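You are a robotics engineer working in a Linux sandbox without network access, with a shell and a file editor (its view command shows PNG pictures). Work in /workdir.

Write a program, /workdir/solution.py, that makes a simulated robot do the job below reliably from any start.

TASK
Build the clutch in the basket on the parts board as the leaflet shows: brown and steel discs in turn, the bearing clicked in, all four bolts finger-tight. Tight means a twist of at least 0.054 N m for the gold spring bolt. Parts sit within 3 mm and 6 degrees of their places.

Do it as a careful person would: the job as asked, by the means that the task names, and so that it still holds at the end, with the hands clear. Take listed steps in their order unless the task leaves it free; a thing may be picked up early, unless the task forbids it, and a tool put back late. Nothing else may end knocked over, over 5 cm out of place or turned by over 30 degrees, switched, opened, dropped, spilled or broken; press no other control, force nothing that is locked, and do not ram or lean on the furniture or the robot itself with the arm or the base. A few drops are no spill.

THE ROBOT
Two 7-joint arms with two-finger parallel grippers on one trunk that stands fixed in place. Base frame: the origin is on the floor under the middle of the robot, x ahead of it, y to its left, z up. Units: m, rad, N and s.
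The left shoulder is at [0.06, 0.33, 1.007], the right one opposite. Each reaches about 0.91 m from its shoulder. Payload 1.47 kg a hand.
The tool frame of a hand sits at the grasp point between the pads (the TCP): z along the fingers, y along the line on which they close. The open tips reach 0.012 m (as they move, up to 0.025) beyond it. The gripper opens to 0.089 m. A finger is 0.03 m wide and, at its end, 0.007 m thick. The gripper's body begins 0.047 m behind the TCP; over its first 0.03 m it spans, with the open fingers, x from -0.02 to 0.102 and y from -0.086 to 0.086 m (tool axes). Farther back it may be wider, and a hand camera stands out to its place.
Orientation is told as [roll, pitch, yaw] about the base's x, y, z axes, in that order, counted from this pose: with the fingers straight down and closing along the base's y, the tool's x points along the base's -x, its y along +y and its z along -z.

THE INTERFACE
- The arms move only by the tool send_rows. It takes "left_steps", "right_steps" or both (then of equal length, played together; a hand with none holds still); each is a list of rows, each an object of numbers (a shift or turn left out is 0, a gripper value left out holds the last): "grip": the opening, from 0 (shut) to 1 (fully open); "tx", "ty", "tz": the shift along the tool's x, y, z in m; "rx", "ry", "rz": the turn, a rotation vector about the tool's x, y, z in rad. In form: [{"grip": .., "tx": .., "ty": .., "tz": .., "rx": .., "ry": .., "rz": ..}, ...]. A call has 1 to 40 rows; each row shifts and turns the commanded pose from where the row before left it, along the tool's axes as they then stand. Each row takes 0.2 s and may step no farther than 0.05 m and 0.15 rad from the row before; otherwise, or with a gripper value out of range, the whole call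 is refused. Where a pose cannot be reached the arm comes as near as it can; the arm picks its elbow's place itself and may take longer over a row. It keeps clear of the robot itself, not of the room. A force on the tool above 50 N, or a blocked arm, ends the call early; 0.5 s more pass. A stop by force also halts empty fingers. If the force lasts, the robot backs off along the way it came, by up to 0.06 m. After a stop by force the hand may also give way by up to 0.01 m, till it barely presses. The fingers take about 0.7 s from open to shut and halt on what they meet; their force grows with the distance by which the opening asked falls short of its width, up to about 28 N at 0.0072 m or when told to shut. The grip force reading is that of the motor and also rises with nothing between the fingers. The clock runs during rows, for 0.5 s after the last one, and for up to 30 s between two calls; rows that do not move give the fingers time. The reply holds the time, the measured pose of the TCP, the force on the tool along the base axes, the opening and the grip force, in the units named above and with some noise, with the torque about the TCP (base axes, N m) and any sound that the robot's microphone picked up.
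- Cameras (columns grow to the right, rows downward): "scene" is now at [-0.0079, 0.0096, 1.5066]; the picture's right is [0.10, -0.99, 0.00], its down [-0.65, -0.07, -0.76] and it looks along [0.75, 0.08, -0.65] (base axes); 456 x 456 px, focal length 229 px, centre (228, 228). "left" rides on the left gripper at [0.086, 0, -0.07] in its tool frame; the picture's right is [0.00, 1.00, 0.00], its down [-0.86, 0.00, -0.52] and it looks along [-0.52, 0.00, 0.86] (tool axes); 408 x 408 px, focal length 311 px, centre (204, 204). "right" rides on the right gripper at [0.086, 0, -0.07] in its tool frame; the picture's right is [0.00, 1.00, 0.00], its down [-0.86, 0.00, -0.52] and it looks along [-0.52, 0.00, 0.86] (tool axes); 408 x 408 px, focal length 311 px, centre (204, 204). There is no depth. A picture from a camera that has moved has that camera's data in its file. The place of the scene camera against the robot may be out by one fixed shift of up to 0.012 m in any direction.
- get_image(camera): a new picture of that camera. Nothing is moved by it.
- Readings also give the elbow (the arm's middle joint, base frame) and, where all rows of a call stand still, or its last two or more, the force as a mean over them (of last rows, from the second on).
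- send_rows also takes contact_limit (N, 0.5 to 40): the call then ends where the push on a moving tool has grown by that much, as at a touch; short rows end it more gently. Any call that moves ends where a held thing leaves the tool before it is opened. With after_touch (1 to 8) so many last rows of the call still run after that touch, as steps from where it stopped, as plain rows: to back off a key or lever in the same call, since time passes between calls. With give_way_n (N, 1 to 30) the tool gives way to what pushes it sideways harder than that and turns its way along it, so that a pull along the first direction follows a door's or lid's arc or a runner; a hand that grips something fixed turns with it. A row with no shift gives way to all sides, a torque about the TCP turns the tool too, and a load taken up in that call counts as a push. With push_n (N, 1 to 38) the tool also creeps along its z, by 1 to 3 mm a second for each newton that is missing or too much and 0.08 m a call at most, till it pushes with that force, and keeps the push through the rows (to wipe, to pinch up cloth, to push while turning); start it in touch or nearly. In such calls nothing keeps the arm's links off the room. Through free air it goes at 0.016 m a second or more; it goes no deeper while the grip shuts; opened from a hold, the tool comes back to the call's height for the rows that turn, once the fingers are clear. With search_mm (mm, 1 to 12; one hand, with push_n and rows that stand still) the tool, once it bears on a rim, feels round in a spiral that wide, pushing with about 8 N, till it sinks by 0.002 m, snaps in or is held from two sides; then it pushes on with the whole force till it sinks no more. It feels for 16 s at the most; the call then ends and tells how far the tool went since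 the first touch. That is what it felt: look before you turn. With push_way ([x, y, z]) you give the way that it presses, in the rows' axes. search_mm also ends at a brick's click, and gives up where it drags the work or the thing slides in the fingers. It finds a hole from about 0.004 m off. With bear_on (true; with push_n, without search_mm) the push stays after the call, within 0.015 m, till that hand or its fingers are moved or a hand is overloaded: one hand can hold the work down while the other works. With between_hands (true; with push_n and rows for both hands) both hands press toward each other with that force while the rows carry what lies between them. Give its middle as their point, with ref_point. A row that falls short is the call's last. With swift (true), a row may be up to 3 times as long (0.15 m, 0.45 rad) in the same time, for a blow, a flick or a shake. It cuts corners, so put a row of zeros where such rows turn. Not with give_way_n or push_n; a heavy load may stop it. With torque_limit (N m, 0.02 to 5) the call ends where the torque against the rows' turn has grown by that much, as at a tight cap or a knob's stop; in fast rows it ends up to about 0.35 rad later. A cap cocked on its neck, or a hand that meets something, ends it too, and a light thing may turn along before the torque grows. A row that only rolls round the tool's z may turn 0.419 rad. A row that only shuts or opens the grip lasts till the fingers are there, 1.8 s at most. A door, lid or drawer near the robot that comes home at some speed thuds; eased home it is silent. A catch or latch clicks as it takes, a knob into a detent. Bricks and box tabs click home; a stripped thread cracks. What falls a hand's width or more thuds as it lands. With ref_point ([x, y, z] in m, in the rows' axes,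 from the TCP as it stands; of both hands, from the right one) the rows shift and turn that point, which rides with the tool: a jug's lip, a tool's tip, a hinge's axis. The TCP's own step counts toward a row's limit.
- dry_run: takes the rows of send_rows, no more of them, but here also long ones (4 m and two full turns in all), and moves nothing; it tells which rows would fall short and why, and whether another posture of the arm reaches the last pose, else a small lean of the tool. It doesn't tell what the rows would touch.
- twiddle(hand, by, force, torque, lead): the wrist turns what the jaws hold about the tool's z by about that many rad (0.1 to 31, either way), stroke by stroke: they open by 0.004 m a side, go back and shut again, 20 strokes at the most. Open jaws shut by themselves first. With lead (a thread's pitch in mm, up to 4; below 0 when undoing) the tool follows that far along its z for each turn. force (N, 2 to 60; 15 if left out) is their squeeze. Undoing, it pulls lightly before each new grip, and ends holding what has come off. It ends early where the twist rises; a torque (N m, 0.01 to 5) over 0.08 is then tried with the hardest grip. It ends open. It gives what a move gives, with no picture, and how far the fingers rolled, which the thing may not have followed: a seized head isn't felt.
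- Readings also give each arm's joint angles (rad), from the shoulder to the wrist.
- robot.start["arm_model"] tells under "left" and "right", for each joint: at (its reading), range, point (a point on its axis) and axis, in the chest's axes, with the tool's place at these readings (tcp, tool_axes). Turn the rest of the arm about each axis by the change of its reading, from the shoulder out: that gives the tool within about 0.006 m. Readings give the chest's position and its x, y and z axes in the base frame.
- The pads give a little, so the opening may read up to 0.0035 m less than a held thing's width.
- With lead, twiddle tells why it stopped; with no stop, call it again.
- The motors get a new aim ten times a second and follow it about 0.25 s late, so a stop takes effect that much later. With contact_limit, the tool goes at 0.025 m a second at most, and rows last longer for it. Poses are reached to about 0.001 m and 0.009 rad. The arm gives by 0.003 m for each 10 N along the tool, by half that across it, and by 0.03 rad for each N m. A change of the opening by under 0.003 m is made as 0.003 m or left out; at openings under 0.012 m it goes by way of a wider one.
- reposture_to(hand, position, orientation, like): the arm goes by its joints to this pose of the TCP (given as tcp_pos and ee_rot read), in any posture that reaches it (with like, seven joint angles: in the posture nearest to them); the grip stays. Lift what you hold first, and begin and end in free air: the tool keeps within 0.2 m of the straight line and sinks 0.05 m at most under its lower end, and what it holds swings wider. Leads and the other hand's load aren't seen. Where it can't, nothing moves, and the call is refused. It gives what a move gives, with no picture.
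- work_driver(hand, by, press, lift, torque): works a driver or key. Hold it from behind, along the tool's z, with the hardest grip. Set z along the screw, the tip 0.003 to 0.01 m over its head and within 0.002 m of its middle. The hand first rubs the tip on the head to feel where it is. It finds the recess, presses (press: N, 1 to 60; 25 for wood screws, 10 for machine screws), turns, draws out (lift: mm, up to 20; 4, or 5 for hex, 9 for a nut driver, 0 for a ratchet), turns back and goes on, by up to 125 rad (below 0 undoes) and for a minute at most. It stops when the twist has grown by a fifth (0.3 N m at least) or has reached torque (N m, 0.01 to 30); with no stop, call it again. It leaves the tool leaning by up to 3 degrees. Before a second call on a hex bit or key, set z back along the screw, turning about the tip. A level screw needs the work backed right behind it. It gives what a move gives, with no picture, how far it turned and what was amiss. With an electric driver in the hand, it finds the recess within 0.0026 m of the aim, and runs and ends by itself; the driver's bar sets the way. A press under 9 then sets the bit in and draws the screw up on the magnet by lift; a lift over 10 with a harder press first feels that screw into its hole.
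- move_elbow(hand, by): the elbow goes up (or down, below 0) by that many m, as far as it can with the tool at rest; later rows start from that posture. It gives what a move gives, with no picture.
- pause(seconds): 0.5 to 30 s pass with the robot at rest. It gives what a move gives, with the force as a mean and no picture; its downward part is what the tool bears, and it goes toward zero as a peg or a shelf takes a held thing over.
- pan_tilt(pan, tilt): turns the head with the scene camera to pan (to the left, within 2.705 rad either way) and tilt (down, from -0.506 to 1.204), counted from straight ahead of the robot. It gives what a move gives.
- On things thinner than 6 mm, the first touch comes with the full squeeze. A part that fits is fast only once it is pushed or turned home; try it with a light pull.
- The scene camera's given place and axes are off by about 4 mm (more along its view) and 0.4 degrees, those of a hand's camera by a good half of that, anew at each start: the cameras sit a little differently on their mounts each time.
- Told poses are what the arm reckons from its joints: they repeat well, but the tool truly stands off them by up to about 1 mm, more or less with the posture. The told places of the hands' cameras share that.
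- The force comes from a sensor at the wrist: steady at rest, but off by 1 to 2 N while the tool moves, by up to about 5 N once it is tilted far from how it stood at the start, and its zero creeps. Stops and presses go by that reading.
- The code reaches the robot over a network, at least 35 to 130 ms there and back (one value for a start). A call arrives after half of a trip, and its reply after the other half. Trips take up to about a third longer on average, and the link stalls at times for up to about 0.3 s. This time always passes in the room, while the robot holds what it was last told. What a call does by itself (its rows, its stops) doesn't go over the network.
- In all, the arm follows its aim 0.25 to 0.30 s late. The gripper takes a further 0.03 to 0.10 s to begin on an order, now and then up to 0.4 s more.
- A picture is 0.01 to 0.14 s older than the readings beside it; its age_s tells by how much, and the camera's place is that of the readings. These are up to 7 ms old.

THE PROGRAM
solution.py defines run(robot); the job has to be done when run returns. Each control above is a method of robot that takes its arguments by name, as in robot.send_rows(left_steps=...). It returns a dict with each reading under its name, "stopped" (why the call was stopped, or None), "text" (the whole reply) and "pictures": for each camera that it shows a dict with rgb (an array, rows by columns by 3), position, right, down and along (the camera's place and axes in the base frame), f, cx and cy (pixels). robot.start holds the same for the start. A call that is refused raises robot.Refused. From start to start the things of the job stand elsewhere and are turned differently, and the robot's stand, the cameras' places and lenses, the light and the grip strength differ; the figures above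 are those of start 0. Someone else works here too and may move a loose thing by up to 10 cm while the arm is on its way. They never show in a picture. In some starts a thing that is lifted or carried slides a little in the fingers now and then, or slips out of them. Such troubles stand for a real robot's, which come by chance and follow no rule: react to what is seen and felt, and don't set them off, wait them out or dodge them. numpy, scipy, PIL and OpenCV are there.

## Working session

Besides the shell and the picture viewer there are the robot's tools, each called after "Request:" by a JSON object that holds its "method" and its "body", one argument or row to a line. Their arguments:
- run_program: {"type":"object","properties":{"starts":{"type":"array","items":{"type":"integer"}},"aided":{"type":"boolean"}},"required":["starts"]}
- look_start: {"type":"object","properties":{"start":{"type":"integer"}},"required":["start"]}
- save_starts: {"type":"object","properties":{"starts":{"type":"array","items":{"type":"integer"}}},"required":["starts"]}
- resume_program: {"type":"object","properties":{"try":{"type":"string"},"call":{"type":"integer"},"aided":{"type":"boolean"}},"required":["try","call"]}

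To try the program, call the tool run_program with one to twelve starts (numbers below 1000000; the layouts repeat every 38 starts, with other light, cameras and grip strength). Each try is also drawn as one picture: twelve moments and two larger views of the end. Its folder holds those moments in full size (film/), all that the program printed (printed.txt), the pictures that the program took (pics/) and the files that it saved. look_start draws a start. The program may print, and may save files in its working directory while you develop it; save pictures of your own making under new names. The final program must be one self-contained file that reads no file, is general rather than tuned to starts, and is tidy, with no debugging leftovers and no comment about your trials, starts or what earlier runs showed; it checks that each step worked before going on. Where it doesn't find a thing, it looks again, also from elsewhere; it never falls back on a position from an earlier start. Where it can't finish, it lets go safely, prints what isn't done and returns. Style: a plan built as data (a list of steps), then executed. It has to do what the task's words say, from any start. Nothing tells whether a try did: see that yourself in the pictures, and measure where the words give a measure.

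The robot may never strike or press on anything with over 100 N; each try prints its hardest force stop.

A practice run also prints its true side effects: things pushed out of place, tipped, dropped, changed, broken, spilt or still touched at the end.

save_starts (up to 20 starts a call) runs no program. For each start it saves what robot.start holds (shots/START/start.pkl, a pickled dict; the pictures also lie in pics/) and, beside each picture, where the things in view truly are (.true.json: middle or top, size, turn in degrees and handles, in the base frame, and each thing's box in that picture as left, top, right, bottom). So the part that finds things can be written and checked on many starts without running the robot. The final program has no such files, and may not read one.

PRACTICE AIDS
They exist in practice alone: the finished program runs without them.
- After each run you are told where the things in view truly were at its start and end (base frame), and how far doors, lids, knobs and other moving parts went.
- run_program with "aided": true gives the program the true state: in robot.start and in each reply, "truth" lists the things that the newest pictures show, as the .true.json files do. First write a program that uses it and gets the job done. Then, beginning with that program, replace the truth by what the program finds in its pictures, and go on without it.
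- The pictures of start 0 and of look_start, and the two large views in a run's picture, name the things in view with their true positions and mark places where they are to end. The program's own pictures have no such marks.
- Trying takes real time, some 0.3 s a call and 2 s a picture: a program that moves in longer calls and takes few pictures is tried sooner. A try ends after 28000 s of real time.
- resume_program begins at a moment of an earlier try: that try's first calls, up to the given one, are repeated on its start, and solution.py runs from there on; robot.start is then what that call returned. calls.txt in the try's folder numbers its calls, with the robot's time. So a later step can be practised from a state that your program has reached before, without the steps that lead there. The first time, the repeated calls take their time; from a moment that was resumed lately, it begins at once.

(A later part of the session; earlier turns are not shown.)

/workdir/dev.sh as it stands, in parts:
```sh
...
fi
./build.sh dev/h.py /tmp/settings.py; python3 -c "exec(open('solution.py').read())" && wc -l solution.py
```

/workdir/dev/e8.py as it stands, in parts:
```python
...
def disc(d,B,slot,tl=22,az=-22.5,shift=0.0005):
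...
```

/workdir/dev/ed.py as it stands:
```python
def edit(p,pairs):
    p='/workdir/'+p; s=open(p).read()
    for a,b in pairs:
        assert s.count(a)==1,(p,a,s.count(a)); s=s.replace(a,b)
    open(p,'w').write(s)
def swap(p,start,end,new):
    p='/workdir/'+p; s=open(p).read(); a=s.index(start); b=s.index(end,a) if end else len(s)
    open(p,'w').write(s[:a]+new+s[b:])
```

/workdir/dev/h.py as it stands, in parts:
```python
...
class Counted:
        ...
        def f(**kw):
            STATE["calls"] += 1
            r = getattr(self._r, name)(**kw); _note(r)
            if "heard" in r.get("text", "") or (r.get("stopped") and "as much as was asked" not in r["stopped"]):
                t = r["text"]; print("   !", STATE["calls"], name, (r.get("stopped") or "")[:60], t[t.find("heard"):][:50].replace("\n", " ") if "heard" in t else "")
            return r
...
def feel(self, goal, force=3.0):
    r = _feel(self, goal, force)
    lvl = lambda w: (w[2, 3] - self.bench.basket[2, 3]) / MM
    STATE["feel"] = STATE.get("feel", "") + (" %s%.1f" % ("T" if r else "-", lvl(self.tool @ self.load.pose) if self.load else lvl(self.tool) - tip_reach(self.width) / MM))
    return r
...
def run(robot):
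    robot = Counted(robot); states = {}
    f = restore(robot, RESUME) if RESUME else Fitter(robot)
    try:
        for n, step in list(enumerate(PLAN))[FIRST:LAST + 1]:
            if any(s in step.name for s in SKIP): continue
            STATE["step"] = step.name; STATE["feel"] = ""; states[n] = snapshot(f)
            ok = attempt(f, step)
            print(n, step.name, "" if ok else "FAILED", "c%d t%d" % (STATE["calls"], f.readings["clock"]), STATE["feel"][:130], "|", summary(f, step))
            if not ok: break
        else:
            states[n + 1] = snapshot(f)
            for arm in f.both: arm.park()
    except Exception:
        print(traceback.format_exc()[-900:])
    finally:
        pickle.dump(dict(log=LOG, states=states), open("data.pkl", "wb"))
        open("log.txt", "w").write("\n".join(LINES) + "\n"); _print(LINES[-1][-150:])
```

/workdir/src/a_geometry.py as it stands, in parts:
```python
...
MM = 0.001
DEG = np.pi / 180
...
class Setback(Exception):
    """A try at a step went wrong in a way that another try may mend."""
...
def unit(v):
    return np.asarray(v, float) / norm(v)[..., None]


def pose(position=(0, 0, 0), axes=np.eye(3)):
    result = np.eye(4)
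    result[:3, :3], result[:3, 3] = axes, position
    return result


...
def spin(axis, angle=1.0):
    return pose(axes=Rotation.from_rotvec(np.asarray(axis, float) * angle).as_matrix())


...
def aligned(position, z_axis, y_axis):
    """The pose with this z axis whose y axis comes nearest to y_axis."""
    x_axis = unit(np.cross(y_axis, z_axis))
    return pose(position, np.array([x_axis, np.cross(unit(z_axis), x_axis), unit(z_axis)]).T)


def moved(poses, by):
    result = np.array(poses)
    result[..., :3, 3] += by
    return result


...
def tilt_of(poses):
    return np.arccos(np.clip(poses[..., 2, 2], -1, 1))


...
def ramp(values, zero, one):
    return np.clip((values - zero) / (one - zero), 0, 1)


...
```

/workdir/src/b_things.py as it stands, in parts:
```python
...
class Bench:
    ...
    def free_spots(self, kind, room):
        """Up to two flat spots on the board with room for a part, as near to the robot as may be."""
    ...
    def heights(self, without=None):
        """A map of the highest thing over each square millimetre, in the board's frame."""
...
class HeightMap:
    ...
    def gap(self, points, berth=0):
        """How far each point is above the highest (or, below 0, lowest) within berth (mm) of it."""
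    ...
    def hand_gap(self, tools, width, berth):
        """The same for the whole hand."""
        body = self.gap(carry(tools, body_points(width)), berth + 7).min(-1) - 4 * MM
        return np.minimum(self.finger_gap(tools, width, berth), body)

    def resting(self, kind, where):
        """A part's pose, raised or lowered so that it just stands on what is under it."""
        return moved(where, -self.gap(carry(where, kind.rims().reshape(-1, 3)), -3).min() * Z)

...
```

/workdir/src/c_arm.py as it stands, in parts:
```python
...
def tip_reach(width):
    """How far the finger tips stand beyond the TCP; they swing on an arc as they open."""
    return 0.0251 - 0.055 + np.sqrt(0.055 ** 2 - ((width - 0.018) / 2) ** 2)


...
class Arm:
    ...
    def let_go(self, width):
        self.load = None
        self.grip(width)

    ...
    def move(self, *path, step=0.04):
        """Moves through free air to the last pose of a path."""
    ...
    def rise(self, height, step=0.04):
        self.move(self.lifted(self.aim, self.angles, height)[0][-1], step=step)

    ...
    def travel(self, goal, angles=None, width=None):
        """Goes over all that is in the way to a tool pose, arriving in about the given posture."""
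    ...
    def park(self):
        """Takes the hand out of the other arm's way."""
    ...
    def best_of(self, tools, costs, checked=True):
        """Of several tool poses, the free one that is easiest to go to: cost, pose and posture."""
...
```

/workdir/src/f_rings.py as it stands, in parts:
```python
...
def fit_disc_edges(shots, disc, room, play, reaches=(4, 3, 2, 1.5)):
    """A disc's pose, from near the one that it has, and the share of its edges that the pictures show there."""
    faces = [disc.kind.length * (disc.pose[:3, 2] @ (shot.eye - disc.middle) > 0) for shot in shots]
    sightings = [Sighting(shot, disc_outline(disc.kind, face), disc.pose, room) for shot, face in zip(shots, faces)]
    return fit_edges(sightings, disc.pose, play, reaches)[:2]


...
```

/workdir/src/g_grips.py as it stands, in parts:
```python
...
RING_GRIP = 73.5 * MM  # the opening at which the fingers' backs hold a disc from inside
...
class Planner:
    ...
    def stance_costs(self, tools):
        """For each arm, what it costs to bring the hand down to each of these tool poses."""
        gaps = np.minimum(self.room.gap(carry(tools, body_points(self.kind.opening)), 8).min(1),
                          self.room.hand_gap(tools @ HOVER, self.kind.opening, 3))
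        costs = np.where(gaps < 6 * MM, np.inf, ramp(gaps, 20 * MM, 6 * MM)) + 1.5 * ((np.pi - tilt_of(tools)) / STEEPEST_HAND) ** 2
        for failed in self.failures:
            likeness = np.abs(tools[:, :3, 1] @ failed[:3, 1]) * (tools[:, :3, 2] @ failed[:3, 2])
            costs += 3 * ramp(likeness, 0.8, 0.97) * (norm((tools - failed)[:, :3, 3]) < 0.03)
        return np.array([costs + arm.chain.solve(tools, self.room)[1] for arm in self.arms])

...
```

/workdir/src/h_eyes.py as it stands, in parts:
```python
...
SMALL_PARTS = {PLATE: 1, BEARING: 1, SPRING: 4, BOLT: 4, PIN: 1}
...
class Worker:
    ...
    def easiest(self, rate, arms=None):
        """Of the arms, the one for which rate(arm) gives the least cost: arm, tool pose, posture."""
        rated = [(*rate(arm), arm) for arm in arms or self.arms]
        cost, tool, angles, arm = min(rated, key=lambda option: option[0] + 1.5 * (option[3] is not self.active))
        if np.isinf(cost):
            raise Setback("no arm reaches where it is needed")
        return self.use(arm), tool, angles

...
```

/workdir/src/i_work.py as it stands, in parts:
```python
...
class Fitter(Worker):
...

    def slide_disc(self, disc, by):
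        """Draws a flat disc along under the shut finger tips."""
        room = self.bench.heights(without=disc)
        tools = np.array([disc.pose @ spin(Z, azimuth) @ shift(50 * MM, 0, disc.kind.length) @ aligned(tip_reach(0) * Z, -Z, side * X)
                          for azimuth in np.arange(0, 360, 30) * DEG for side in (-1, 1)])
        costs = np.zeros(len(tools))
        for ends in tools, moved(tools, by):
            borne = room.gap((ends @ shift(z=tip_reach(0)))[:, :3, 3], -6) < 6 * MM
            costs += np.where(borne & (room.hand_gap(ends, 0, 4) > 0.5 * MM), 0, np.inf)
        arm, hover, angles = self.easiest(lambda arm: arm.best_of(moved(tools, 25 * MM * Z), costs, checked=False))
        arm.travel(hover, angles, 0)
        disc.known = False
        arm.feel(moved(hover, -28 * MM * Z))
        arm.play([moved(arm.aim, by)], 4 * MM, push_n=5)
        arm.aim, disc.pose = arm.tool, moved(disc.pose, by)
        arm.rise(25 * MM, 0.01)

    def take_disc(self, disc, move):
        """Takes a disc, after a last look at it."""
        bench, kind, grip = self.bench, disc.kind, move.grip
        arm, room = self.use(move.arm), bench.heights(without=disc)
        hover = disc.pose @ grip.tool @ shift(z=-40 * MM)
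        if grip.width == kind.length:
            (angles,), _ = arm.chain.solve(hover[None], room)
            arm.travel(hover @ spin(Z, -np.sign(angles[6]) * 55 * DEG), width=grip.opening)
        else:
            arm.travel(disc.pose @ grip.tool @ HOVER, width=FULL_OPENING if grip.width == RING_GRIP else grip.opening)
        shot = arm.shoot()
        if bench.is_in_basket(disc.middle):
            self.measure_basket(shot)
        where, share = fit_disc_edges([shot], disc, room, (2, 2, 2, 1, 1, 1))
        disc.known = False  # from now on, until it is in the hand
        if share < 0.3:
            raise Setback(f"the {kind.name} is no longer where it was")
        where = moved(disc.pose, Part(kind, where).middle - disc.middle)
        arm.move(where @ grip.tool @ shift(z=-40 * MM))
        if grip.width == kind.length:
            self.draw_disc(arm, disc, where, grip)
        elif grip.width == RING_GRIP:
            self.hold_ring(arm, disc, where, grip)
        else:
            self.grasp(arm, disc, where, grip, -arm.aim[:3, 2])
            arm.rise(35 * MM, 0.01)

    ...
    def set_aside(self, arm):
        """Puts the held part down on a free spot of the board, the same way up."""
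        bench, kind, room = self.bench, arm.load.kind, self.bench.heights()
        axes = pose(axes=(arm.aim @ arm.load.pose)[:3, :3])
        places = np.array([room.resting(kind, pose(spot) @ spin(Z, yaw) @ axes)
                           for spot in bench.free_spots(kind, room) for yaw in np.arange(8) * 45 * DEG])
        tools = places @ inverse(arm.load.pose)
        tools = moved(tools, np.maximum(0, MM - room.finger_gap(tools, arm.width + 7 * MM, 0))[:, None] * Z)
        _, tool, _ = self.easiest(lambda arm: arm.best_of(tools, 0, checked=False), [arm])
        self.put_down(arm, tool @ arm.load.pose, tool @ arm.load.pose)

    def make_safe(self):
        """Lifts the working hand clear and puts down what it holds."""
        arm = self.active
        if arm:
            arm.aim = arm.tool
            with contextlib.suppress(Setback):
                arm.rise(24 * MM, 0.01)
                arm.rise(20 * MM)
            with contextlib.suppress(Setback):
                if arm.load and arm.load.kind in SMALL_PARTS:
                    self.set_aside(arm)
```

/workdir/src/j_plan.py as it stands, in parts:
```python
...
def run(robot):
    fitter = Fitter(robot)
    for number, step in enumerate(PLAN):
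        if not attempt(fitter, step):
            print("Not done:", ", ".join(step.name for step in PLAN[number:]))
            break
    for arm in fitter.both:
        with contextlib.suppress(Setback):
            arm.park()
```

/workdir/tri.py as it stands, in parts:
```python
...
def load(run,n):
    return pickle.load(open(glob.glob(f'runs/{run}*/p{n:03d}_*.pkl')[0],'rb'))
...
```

```bash
cd /workdir && cat src/a_geometry.py | sed -n 1,123p | grep -n "def \|import\|class " ; cat > /tmp/e.py <<'E'
exec(open('/workdir/dev/ed.py').read())
swap('src/i_work.py','    def slide_disc(','    def take_disc(','''    def slide_disc(self, disc, by):
        """Draws a flat disc along with the shut finger tips, set down inside its ring."""
        room, way = self.bench.heights(without=disc), unit(by)
        inside = disc.middle + 24 * MM * way
        inside = inside + (tip_reach(0) - room.gap(inside, 16)) * Z
        tools = np.array([aligned(inside, -Z, way) @ spin(Z, turn * DEG) for turn in (0, 90, 180, 270)])
        costs = np.where(np.minimum(room.hand_gap(tools, 0, 0), room.hand_gap(moved(tools, by), 0, 0)) > -2.5 * MM, 0, np.inf)
        arm, hover, angles = self.easiest(lambda arm: arm.best_of(moved(tools, 25 * MM * Z), costs, checked=False))
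        arm.travel(hover, angles, 0)
        disc.known = False
        arm.feel(moved(hover, -29 * MM * Z))
        arm.rise(0.5 * MM)
        arm.feel(moved(arm.aim, by + (1 + abs(hover[:3, 1] @ way)) * 6.4 * MM * way), 10)
        disc.pose = moved(disc.pose, by)
        arm.move(moved(arm.aim, -3 * MM * way))
        arm.rise(25 * MM, 0.01)

''')
edit('src/i_work.py',[
("fit_disc_edges([shot], disc, room, (2, 2, 2, 1, 1, 1))","fit_disc_edges([shot], disc, room, (2, 2, 0.3 if tilt_of(disc.pose) < 4 * DEG else 2, 1, 1, 1))"),
('''        places = np.array([room.resting(kind, pose(spot) @ spin(Z, yaw) @ axes)
                           for spot in bench.free_spots(kind, room) for yaw in np.arange(8) * 45 * DEG])
''','''        places = np.array([room.resting(kind, pose(spot) @ spin(Z, yaw) @ axes)
                           for spot in bench.free_spots(kind, room) for yaw in np.arange(8) * 45 * DEG])
        if not len(places):
            raise Setback(f"there is no room for the {kind.name} on the board")
'''),
('''                if arm.load and arm.load.kind in SMALL_PARTS:
                    self.set_aside(arm)''','''                if arm.load and arm.load.kind in SMALL_PARTS:
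                    self.set_aside(arm)

    def stand_clear(self):
        """Lowers what a hand still holds onto what is under it, lets go, and takes both hands away."""
        for arm in self.both:
            with contextlib.suppress(Setback):
                if arm.load:
                    arm.feel(moved(arm.aim, -0.25 * Z))
                    arm.let_go(arm.width + (-10 if arm.width > RING_GRIP - 5 * MM else 10) * MM)
                    arm.rise(35 * MM, 0.01)
                arm.park()'''),
])
edit('src/j_plan.py',[('''    for arm in fitter.both:
        with contextlib.suppress(Setback):
            arm.park()''','''    fitter.stand_clear()''')])
edit('src/g_grips.py',[("costs += 3 * ramp(likeness, 0.8, 0.97) * (norm","costs += (2 + 3 * ramp(likeness, 0.8, 0.97)) * (norm")])
edit('dev/h.py',[("for arm in f.both: arm.park()","f.stand_clear()")])
E
python3 /tmp/e.py; tail -3 src/j_plan.py; ./dev.sh "LAST=99"
```

```text
8:import contextlib
9:import copy
10:import functools
11:import itertools
12:from dataclasses import dataclass, field, replace
14:import cv2
15:import numpy as np
16:from scipy.spatial.transform import Rotation
23:class Setback(Exception):
29:def norm(v):
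33:def unit(v):
37:def pose(position=(0, 0, 0), axes=np.eye(3)):
43:def shift(x=0.0, y=0.0, z=0.0):
47:def spin(axis, angle=1.0):
51:def level(x, y, z, yaw=0.0):
55:def aligned(position, z_axis, y_axis):
61:def moved(poses, by):
67:def inverse(poses):
71:def carry(poses, points):
76:def rotation_vector(poses):
80:def yaw_of(poses):
84:def tilt_of(poses):
88:def heading(angle):
92:def wrapped(angle, period=2 * np.pi):
96:def between(start, end, step=0.04, turn=0.14):
103:def edge_points(xs, ys, zs, spacing):
110:def circle(radius, z=0.0, count=24, x=0.0, y=0.0):
114:def ramp(values, zero, one):
118:def grid_points(xs, ys):
122:def ticks(half, step):
            print("Not done:", ", ".join(step.name for step in PLAN[number:]))
            break
    fitter.stand_clear()
2398 solution.py
```

Request:
{"method": "run_program", "body": {
  "starts": [1140,1150,1172,1153],
  "aided": true
}}

```text
start 1140: the program ran to its end; ended at 2179 s after 1024 calls; force stops 0; side effects: none; picture: runs/037_start1140/film.png
truly, at the start (base frame, m): brown friction disc middle [0.557, 0.348, 0.81], turned -90.0 degrees; steel clutch disc middle [0.701, 0.348, 0.805], turned -90.0 degrees; brown friction disc middle [0.593, 0.348, 0.81], turned -90.0 degrees; steel clutch disc middle [0.737, 0.348, 0.805], turned -90.0 degrees; brown friction disc middle [0.629, 0.348, 0.81], turned -90.0 degrees; steel clutch disc middle [0.773, 0.348, 0.805], turned -90.0 degrees; brown friction disc middle [0.665, 0.348, 0.81], turned -90.0 degrees; four-cup pressure plate middle [0.75, 0.005, 0.765], turned -3.0 degrees; red clutch spring middle [0.527, 0.176, 0.766], turned -165.0 degrees; red clutch spring middle [0.833, -0.01, 0.754], turned 52.0 degrees; red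 clutch spring middle [0.725, -0.091, 0.766], turned 130.0 degrees; red clutch spring middle [0.608, -0.2, 0.766], turned -4.0 degrees; black lifter pin middle [0.767, -0.194, 0.761], turned 154.0 degrees; gold spring bolt middle [0.79, -0.124, 0.763], turned 39.0 degrees; gold spring bolt middle [0.573, 0.088, 0.763], turned 52.0 degrees; gold spring bolt middle [0.608, 0.018, 0.763], turned -23.0 degrees
truly, at the end (base frame, m): brown friction disc middle [0.674, 0.14, 0.789], turned 0.0 degrees; brown friction disc middle [0.675, 0.141, 0.784], turned 45.0 degrees; brown friction disc middle [0.675, 0.141, 0.78], turned -180.0 degrees; steel clutch disc middle [0.675, 0.142, 0.786], turned 167.0 degrees; four-cup pressure plate middle [0.675, 0.14, 0.791], turned 0.0 degrees; red clutch spring middle [0.694, 0.159, 0.794], turned 116.0 degrees; red clutch spring middle [0.693, 0.121, 0.794], turned 126.0 degrees; red clutch spring middle [0.656, 0.159, 0.794], turned 115.0 degrees; red clutch spring middle [0.656, 0.121, 0.794], turned -96.0 degrees; black lifter pin middle [0.675, 0.14, 0.808], turned -175.0 degrees; gold spring bolt middle [0.694, 0.16, 0.808], turned 55.0 degrees; gold spring bolt middle [0.694, 0.122, 0.808], turned 43.0 degrees; gold spring bolt middle [0.656, 0.122, 0.808], turned -38.0 degrees; gold spring bolt middle [0.655, 0.16, 0.808], turned -104.0 degrees; blue release bearing middle [0.675, 0.14, 0.802], turned 136.0 degrees
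23 lifter pin  c1022 t2171  -9.1 g14.0 T52.0 T44.1 g0.0 T62.9 | [ 0.7 -1.   0.6] t0 y-175

start 1150: the program ran to its end; ended at 2265 s after 1103 calls; force stops 0; side effects: none; picture: runs/037_start1150/film.png
truly, at the start (base frame, m): brown friction disc middle [0.254, 0.534, 0.81], turned -45.0 degrees; steel clutch disc middle [0.356, 0.636, 0.805], turned -45.0 degrees; brown friction disc middle [0.279, 0.559, 0.81], turned -45.0 degrees; steel clutch disc middle [0.381, 0.661, 0.805], turned -45.0 degrees; brown friction disc middle [0.305, 0.585, 0.81], turned -45.0 degrees; steel clutch disc middle [0.407, 0.687, 0.805], turned -45.0 degrees; brown friction disc middle [0.33, 0.61, 0.81], turned -45.0 degrees; four-cup pressure plate middle [0.654, 0.385, 0.765], turned -45.0 degrees; red clutch spring middle [0.56, 0.607, 0.749], turned -41.0 degrees; red clutch spring middle [0.701, 0.311, 0.766], turned 9.0 degrees; red clutch spring middle [0.408, 0.306, 0.754], turned 86.0 degrees; red clutch spring middle [0.712, 0.227, 0.766], turned 45.0 degrees; black lifter pin middle [0.804, 0.32, 0.761], turned 72.0 degrees; gold spring bolt middle [0.681, 0.473, 0.751], turned -163.0 degrees; gold spring bolt middle [0.631, 0.244, 0.763], turned 140.0 degrees; gold spring bolt middle [0.465, 0.253, 0.751], turned 162.0 degrees
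truly, at the end (base frame, m): brown friction disc middle [0.483, 0.472, 0.789], turned 92.0 degrees; brown friction disc middle [0.483, 0.471, 0.78], turned -134.0 degrees; brown friction disc middle [0.483, 0.472, 0.775], turned -179.0 degrees; four-cup pressure plate middle [0.484, 0.472, 0.791], turned 46.0 degrees; red clutch spring middle [0.457, 0.472, 0.794], turned -147.0 degrees; red clutch spring middle [0.511, 0.473, 0.794], turned 3.0 degrees; red clutch spring middle [0.484, 0.445, 0.794], turned 178.0 degrees; red clutch spring middle [0.483, 0.499, 0.794], turned 154.0 degrees; black lifter pin middle [0.484, 0.472, 0.808], turned -77.0 degrees; gold spring bolt middle [0.51, 0.472, 0.808], turned -13.0 degrees; gold spring bolt middle [0.483, 0.499, 0.808], turned 135.0 degrees; gold spring bolt middle [0.484, 0.445, 0.808], turned -166.0 degrees; gold spring bolt middle [0.456, 0.471, 0.808], turned -2.0 degrees; blue release bearing middle [0.484, 0.472, 0.802], turned 50.0 degrees
23 lifter pin  c1096 t2233  -9.9 g13.6 T44.3 g0.0 T64.0 | [ 0.4 -0.6  1.4] t0 y-77

start 1172: the program ran to its end; ended at 2449 s after 1189 calls; force stops 0; side effects: none; picture: runs/037_start1172/film.png
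truly, at the start (base frame, m): brown friction disc middle [0.507, 0.248, 0.81], turned -90.0 degrees; steel clutch disc middle [0.651, 0.248, 0.805], turned -90.0 degrees; brown friction disc middle [0.543, 0.248, 0.81], turned -90.0 degrees; steel clutch disc middle [0.687, 0.248, 0.805], turned -90.0 degrees; brown friction disc middle [0.579, 0.248, 0.81], turned -90.0 degrees; steel clutch disc middle [0.723, 0.248, 0.805], turned -90.0 degrees; brown friction disc middle [0.615, 0.248, 0.81], turned -90.0 degrees; four-cup pressure plate middle [0.635, -0.104, 0.765], turned 3.0 degrees; red clutch spring middle [0.457, 0.026, 0.754], turned 137.0 degrees; red clutch spring middle [0.81, -0.23, 0.754], turned -99.0 degrees; red clutch spring middle [0.46, -0.293, 0.754], turned 146.0 degrees; black lifter pin middle [0.755, -0.338, 0.747], turned 1.0 degrees; gold spring bolt middle [0.479, -0.026, 0.763], turned 158.0 degrees; gold spring bolt middle [0.63, -0.22, 0.763], turned -173.0 degrees; gold spring bolt middle [0.438, -0.123, 0.751], turned -160.0 degrees; gold spring bolt middle [0.511, -0.304, 0.763], turned -174.0 degrees
truly, at the end (base frame, m): brown friction disc middle [0.625, 0.04, 0.789], turned 0.0 degrees; brown friction disc middle [0.625, 0.041, 0.784], turned 0.0 degrees; brown friction disc middle [0.625, 0.041, 0.78], turned 180.0 degrees; four-cup pressure plate middle [0.625, 0.041, 0.791], turned 90.0 degrees; red clutch spring middle [0.645, 0.022, 0.794], turned -103.0 degrees; red clutch spring middle [0.606, 0.022, 0.794], turned -136.0 degrees; red clutch spring middle [0.645, 0.06, 0.794], turned -50.0 degrees; gold spring bolt middle [0.606, 0.022, 0.808], turned 150.0 degrees; blue release bearing middle [0.625, 0.041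, 0.802], turned 94.0 degrees
23 lifter pin  c1186 t2439  T-13.8 g13.7 T4.2 --1.6 g13.7 T-1.3 -10.7 g13.7 -44.3 g0.0 T63.3 | [-0.2  0.8  1. ] t0 y-3

start 1153: the program ran to its end; ended at 2193 s after 1061 calls; force stops 0; side effects: none; picture: runs/037_start1153/film.png
truly, at the start (base frame, m): brown friction disc middle [0.457, 0.348, 0.81], turned -90.0 degrees; steel clutch disc middle [0.601, 0.348, 0.805], turned -90.0 degrees; brown friction disc middle [0.493, 0.348, 0.81], turned -90.0 degrees; steel clutch disc middle [0.637, 0.348, 0.805], turned -90.0 degrees; brown friction disc middle [0.529, 0.348, 0.81], turned -90.0 degrees; steel clutch disc middle [0.673, 0.348, 0.805], turned -90.0 degrees; brown friction disc middle [0.565, 0.348, 0.81], turned -90.0 degrees; four-cup pressure plate middle [0.653, -0.022, 0.765], turned 73.0 degrees; red clutch spring middle [0.587, -0.133, 0.766], turned -151.0 degrees; red clutch spring middle [0.396, 0.065, 0.754], turned 90.0 degrees; red clutch spring middle [0.463, 0.091, 0.766], turned 49.0 degrees; red clutch spring middle [0.723, -0.187, 0.754], turned 54.0 degrees; black lifter pin middle [0.499, -0.234, 0.75], turned -171.0 degrees; gold spring bolt middle [0.409, 0.14, 0.751], turned -35.0 degrees; gold spring bolt middle [0.719, -0.122, 0.751], turned 133.0 degrees; gold spring bolt middle [0.483, 0.038, 0.762], turned 157.0 degrees
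truly, at the end (base frame, m): brown friction disc middle [0.576, 0.14, 0.789], turned 45.0 degrees; brown friction disc middle [0.575, 0.14, 0.784], turned 0.0 degrees; four-cup pressure plate middle [0.575, 0.139, 0.791], turned 0.0 degrees; gold spring bolt middle [0.595, 0.12, 0.808], turned -28.0 degrees
23 lifter pin  c1059 t2184  --1.0 g13.7 T44.3 g0.0 T63.4 | [-1.1  0.3  0.9] t0 y-171
```

```bash
cd /workdir; for s in 1140 1150 1172 1153; do echo == $s; cut -c1-170 runs/037_start$s/log.txt | grep -v "^[1-7] \(brown\|steel\)" | grep -v "twist at the wrist\|^   ! .*send_rows  heard"; done
```

```text
== 1140
0 finding the parts  c75 t128  | 
8 pressure plate  c412 t648  -19.9 g32.4 -31.5 g0.0 T49.4 | [ 1.3 -0.3 -0.4] t0 y0
   move bearing tilt 0: right lean 30 w26 tools 30/30 -> 0
9 bearing  c497 t800  --10.5 g25.6 T-1.5 T-2.0 g25.6 T48.3 g0.0 T53.2 | [ 1.2 -0.4  0.2] t0 y136
10 clicking the bearing in  c509 t817  g0.0 T53.0 | [ 1.  -0.3  0.1] t0 y136
11 spring 1  c552 t877  -16.7 g17.2 T28.9 g0.0 T55.2 | [ 0.7 -0.2  0.2] t0 y116
12 spring 2  c608 t968  -15.8 g17.6 T54.7 T39.5 T45.9 T36.1 T55.5 T26.8 g0.0 T55.0 | [1.  0.1 0. ] t0 y-96
   move spring tilt 0: right lean 30 w17 tools 30/30 -> seat
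13 spring 3  c665 t1070  -5.2 g17.2 -29.1 g0.0 T55.0 | [-0.1 -1.2 -0. ] t0 y126
14 spring 4  c710 t1141  -15.9 g18.0 -27.0 g0.0 T55.1 | [ 1.  -0.3  0.1] t0 y115
   move bolt tilt 0: right lean 30 w20 tools 30/30 -> seat
15 bolt 1  c764 t1240  -1.5 g19.6 T48.5 g0.0 T70.9 | [-0.  -0.3  0.2] t0 y56
16 tightening bolt 1  c782 t1398  T62.5 T56.4 | [ 0.2  0.8 -0.1] t0 y56
17 bolt 2  c826 t1460  -13.4 g11.6 T49.8 g0.0 T70.6 | [-0.  0. -0.] t0 y-37
18 tightening bolt 2  c846 t1620  T63.1 T57.0 | [0.  0.1 0.3] t0 y-38
19 bolt 3  c888 t1678  -15.1 g10.0 T50.8 g0.0 T71.3 | [ 0.6 -0.3  0.4] t0 y43
20 tightening bolt 3  c907 t1846  T62.8 T57.0 | [0.4 0.9 0.1] t0 y44
21 bolt 4  c951 t1908  -13.2 g11.6 T50.8 g0.0 T71.2 | [0.6 0.3 0.4] t0 y-103
22 tightening bolt 4  c970 t2075  T62.9 T56.8 | [-0.3  0.2  0.2] t0 y-104
23 lifter pin  c1022 t2171  -9.1 g14.0 T52.0 T44.1 g0.0 T62.9 | [ 0.7 -1.   0.6] t0 y-175
== 1150
0 finding the parts  c73 t128  | 
8 pressure plate  c402 t639  -17.4 g33.3 T38.1 g0.0 T50.8 | [0.6 0.  0.4] t0 y45
   move bearing tilt 0: left lean -15 w26 tools 15/15 -> 0
9 bearing  c475 t747  T-10.3 g25.5 T-0.2 T-1.2 g25.5 T47.6 g0.0 T54.5 | [ 0.7 -0.1  0.9] t0 y49
10 clicking the bearing in  c487 t764  g0.0 T54.2 | [0.4 0.1 0.9] t0 y49
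11 spring 1  c552 t859  -14.8 g18.0 T53.9 T49.3 T50.4 T54.2 T42.4 T38.1 T37.9 T37.9 T25.5 g0.0 T56.4 | [-0.2 -0.8  0.9] t0 y153
12 spring 2  c597 t919  -3.7 g18.0 T25.9 g0.0 T56.4 | [-0.3 -0.7  1. ] t0 y177
13 spring 3  c643 t986  T12.8 g17.7 T30.9 g0.0 T56.0 | [ 1.  -0.7  0.7] t0 y2
   move spring tilt 90: left lean -90 w17 tools 0/0 -> 90
   move spring tilt 90: right lean 60 w17 tools 30/60 -> 0
spring 4: the right arm fell short of its goal
14 spring 4  c802 t1251  T-12.9 g18.0 T6.1 T-1.1 g18.0 -16.8 g18.0 T53.9 T53.4 -26.2 g0.0 T55.9 | [0.5 0.1 0.7] t0 y-148
15 bolt 1  c846 t1310  -14.1 g9.9 T50.5 g0.0 T72.2 | [-0.3  0.5  1.1] t0 y134
16 tightening bolt 1  c864 t1469  T63.9 T57.9 | [-1.1  1.1  0.7] t0 y134
17 bolt 2  c909 t1528  -2.6 g10.5 T51.3 g0.0 T72.0 | [-0.4  0.2  0.8] t0 y-166
18 tightening bolt 2  c927 t1692  T63.9 T58.0 | [-0.6  0.1  0.8] t0 y-166
19 bolt 3  c972 t1763  -2.9 g11.6 T50.8 g0.0 T71.9 | [-0.4 -0.4  0.7] t0 y-13
20 tightening bolt 3  c990 t1928  T63.9 T57.8 | [0.3 0.6 0.7] t0 y-12
21 bolt 4  c1032 t1988  -1.9 g11.2 T50.5 g0.0 T72.1 | [-0.6  0.3  0.8] t0 y-1
22 tightening bolt 4  c1050 t2151  T64.0 T57.7 | [-0.6  0.1  0.8] t0 y-2
23 lifter pin  c1096 t2233  -9.9 g13.6 T44.3 g0.0 T64.0 | [ 0.4 -0.6  1.4] t0 y-77
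== 1172
0 finding the parts  c75 t120  | 
8 pressure plate  c452 t705  -18.1 g33.1 T37.1 g0.0 T49.9 | [-0.3  1.5 -0.1] t0 y90
9 bearing  c499 t768  T-2.0 g25.6 -46.0 g0.0 T53.0 | [-0.1  1.5  0.1] t0 y95
10 clicking the bearing in  c511 t785  g0.0 T53.4 | [-0.3  1.3  0.5] t0 y94
11 spring 1  c555 t848  T1.1 g17.9 T26.3 g0.0 -55.1 | [0.2 1.2 0. ] t0 y-49
   move spring tilt 90: left lean -60 w17 tools 30/47 -> 15
12 spring 2  c635 t1001  T-9.7 g17.9 T2.1 -14.4 g17.2 T37.4 T53.6 -24.3 g0.0 T55.2 | [-0.4  0.6 -0.2] t180 y-136
13 spring 3  c679 t1068  -3.7 g17.9 T26.6 g0.0 T55.3 | [ 0.4 -0.5  0.1] t0 y-103
14 spring 4  c729 t1161  -2.5 g17.5 T24.7 g0.0 T55.6 | [0.6 1.9 0.5] t0 y23
15 bolt 1  c775 t1219  -14.0 g10.0 T49.6 g0.0 T70.7 | [-0.8  0.9  0.1] t0 y-150
16 tightening bolt 1  c793 t1385  T63.1 T56.9 | [-1.1  0.9  0.3] t0 y-149
17 bolt 2  c836 t1442  -13.8 g10.0 T49.2 g0.0 T71.0 | [-0.1  0.9  0.4] t0 y150
18 tightening bolt 2  c854 t1606  T62.8 T56.7 | [-0.1  0.8  0.2] t0 y150
   move bolt tilt 180: right lean 165 w6 tools 15/43 -> 122
   move bolt tilt 121: right lean -60 w20 tools 61/0 -> 60
   move bolt tilt 58: right lean 0 w10 tools 58/0 -> seat
19 bolt 3  c952 t1777  -0.0 g5.2 T14.3 T-0.8 g19.6 T-0.2 -3.0 g11.6 T49.6 g0.0 T71.4 | [-0.1  1.1  0.7] t0 y-126
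20 tightening bolt 3  c971 t1936  T63.1 T56.9 | [-0.2  1.3  0.3] t0 y-126
   move bolt tilt 180: right lean 165 w6 tools 15/43 -> 122
   move bolt tilt 120: right lean 105 w20 tools 20/45 -> 60
   move bolt tilt 61: right lean 0 w10 tools 61/0 -> seat
21 bolt 4  c1068 t2102  -12.0 g5.2 T14.8 T-2.3 g19.6 T-0.0 -2.3 g10.0 T50.6 g0.0 T71.5 | [-0.2  1.   0.5] t0 y-148
22 tightening bolt 4  c1086 t2268  T63.3 T57.2 | [-0.   0.9  0.5] t0 y-147
   move lifter pin tilt 90: right lean 90 w14 tools 0/0 -> 90
   move lifter pin tilt 90: right lean -30 w14 tools 60/30 -> 0
23 lifter pin  c1186 t2439  T-13.8 g13.7 T4.2 --1.6 g13.7 T-1.3 -10.7 g13.7 -44.3 g0.0 T63.3 | [-0.2  0.8  1. ] t0 y-3
== 1153
0 finding the parts  c71 t103  | 
8 pressure plate  c409 t642  -17.3 g32.6 T37.1 g0.0 T50.0 | [ 0.5  0.6 -0.1] t0 y0
   move bearing tilt 61: left lean 45 w26 tools 17/45 -> 0
   ! 444 send_rows stopped in row 24 (left hand): the held thing left the tool; 
bearing: the left arm was stopped: the held thing left the tool
9 bearing  c501 t785  T-6.8 g25.9 T-1.8 g25.5 -46.2 g0.0 T53.3 | [0.4 0.8 0.2] t0 y-163
10 clicking the bearing in  c514 t804  g0.0 T53.4 | [0.3 0.7 0.4] t0 y-163
11 spring 1  c559 t871  -14.7 g17.0 -25.4 g0.0 T55.9 | [-0.3  0.5  0.2] t0 y49
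12 spring 2  c609 t946  -3.7 g18.1 -26.0 g0.0 T55.4 | [-0.9 -0.3  0.2] t0 y100
13 spring 3  c659 t1023  -17.7 g17.0 T25.1 g0.0 T54.8 | [-0.4 -0.3 -0.2] t0 y-152
14 spring 4  c706 t1086  -1.9 g17.8 -24.3 g0.0 T55.1 | [-0.2 -0.5 -0. ] t0 y91
15 bolt 1  c758 t1173  -5.4 g11.1 T50.3 g0.0 T71.3 | [-0.6 -0.6  0.1] t0 y163
16 tightening bolt 1  c776 t1342  T63.0 T57.1 | [-0.5 -0.3  0.1] t0 y165
17 bolt 2  c827 t1414  -0.7 g11.1 T49.0 g0.0 T71.4 | [-0.9  1.2  0.3] t0 y-35
18 tightening bolt 2  c845 t1580  T62.9 T57.1 | [-0.9  1.1  0.2] t0 y-36
   move bolt tilt 120: left lean 120 w20 tools 1/52 -> 68
   move bolt tilt 59: right lean 0 w10 tools 58/0 -> seat
19 bolt 3  c938 t1732  T-0.1 g19.6 T1.8 -1.7 g11.1 T55.0 T54.9 T54.3 T49.0 g0.0 T71.6 | [-0.1  1.3  0.5] t0 y-29
20 tightening bolt 3  c956 t1897  T63.5 T57.7 | [-1.   0.2  0.5] t0 y-28
21 bolt 4  c998 t1959  -2.5 g11.5 T50.2 g0.0 T71.1 | [-0.9  1.1  0.3] t0 y-59
22 tightening bolt 4  c1017 t2126  T63.5 T57.4 | [-0.6  1.1  0.4] t0 y-59
23 lifter pin  c1059 t2184  --1.0 g13.7 T44.3 g0.0 T63.4 | [-1.1  0.3  0.9] t0 y-171
```

View /workdir/runs/037_start1153/film.png

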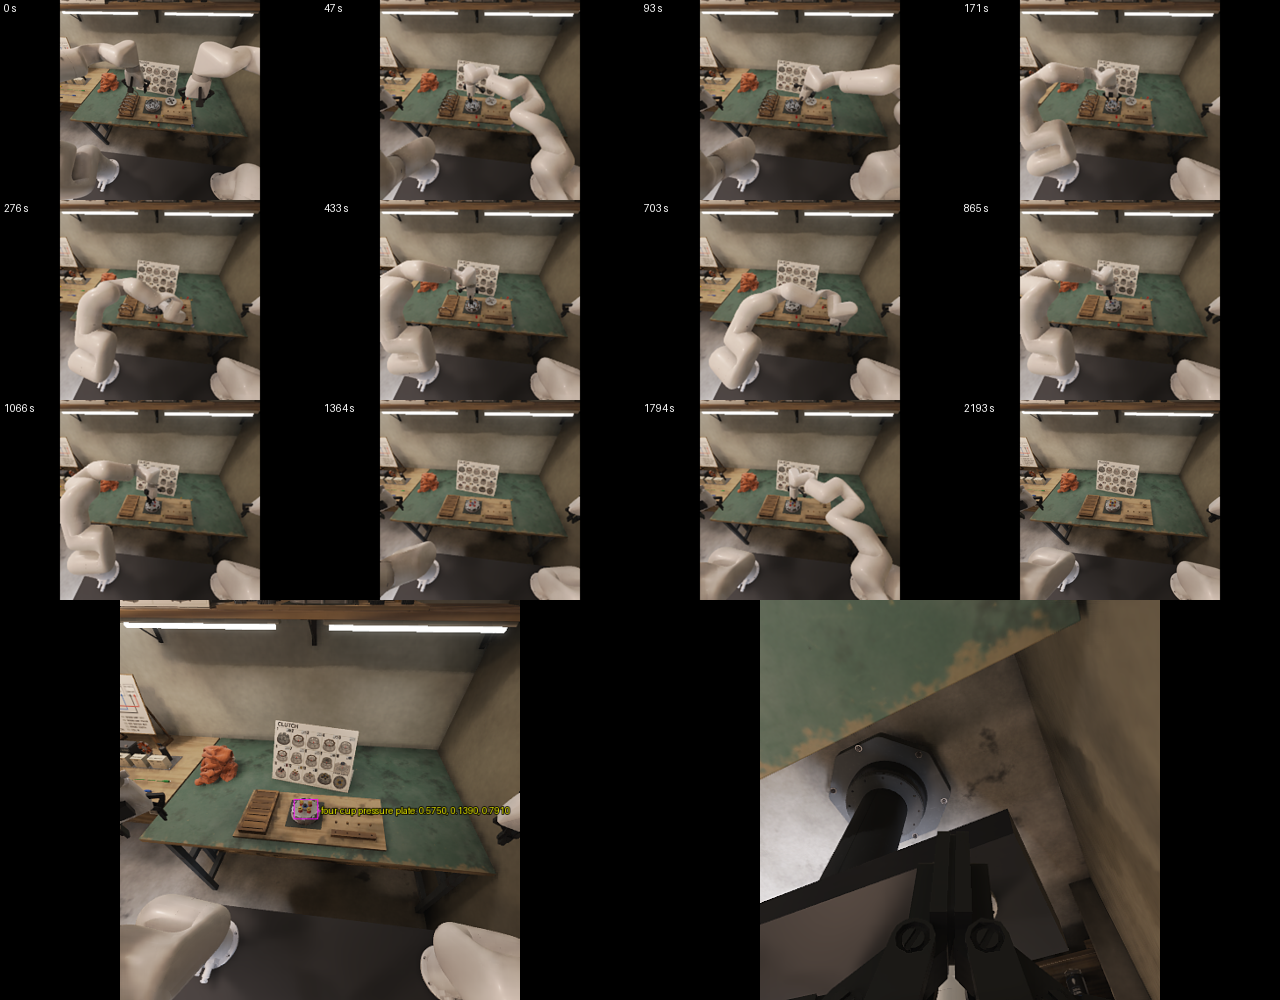

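```bash
cd /workdir && grep -h "twiddle" runs/037_start1153/log.txt | cut -c1-140 | head -5; mkdir -p /tmp/src_037 && cp src/* /tmp/src_037/
```

```text
   ! 771 twiddle the twist at the wrist rose to the torque asked for 
   ! 840 twiddle the twist at the wrist rose to the torque asked for 
   ! 951 twiddle the twist at the wrist rose to the torque asked for 
   ! 1011 twiddle the twist at the wrist rose to the torque asked for 
```

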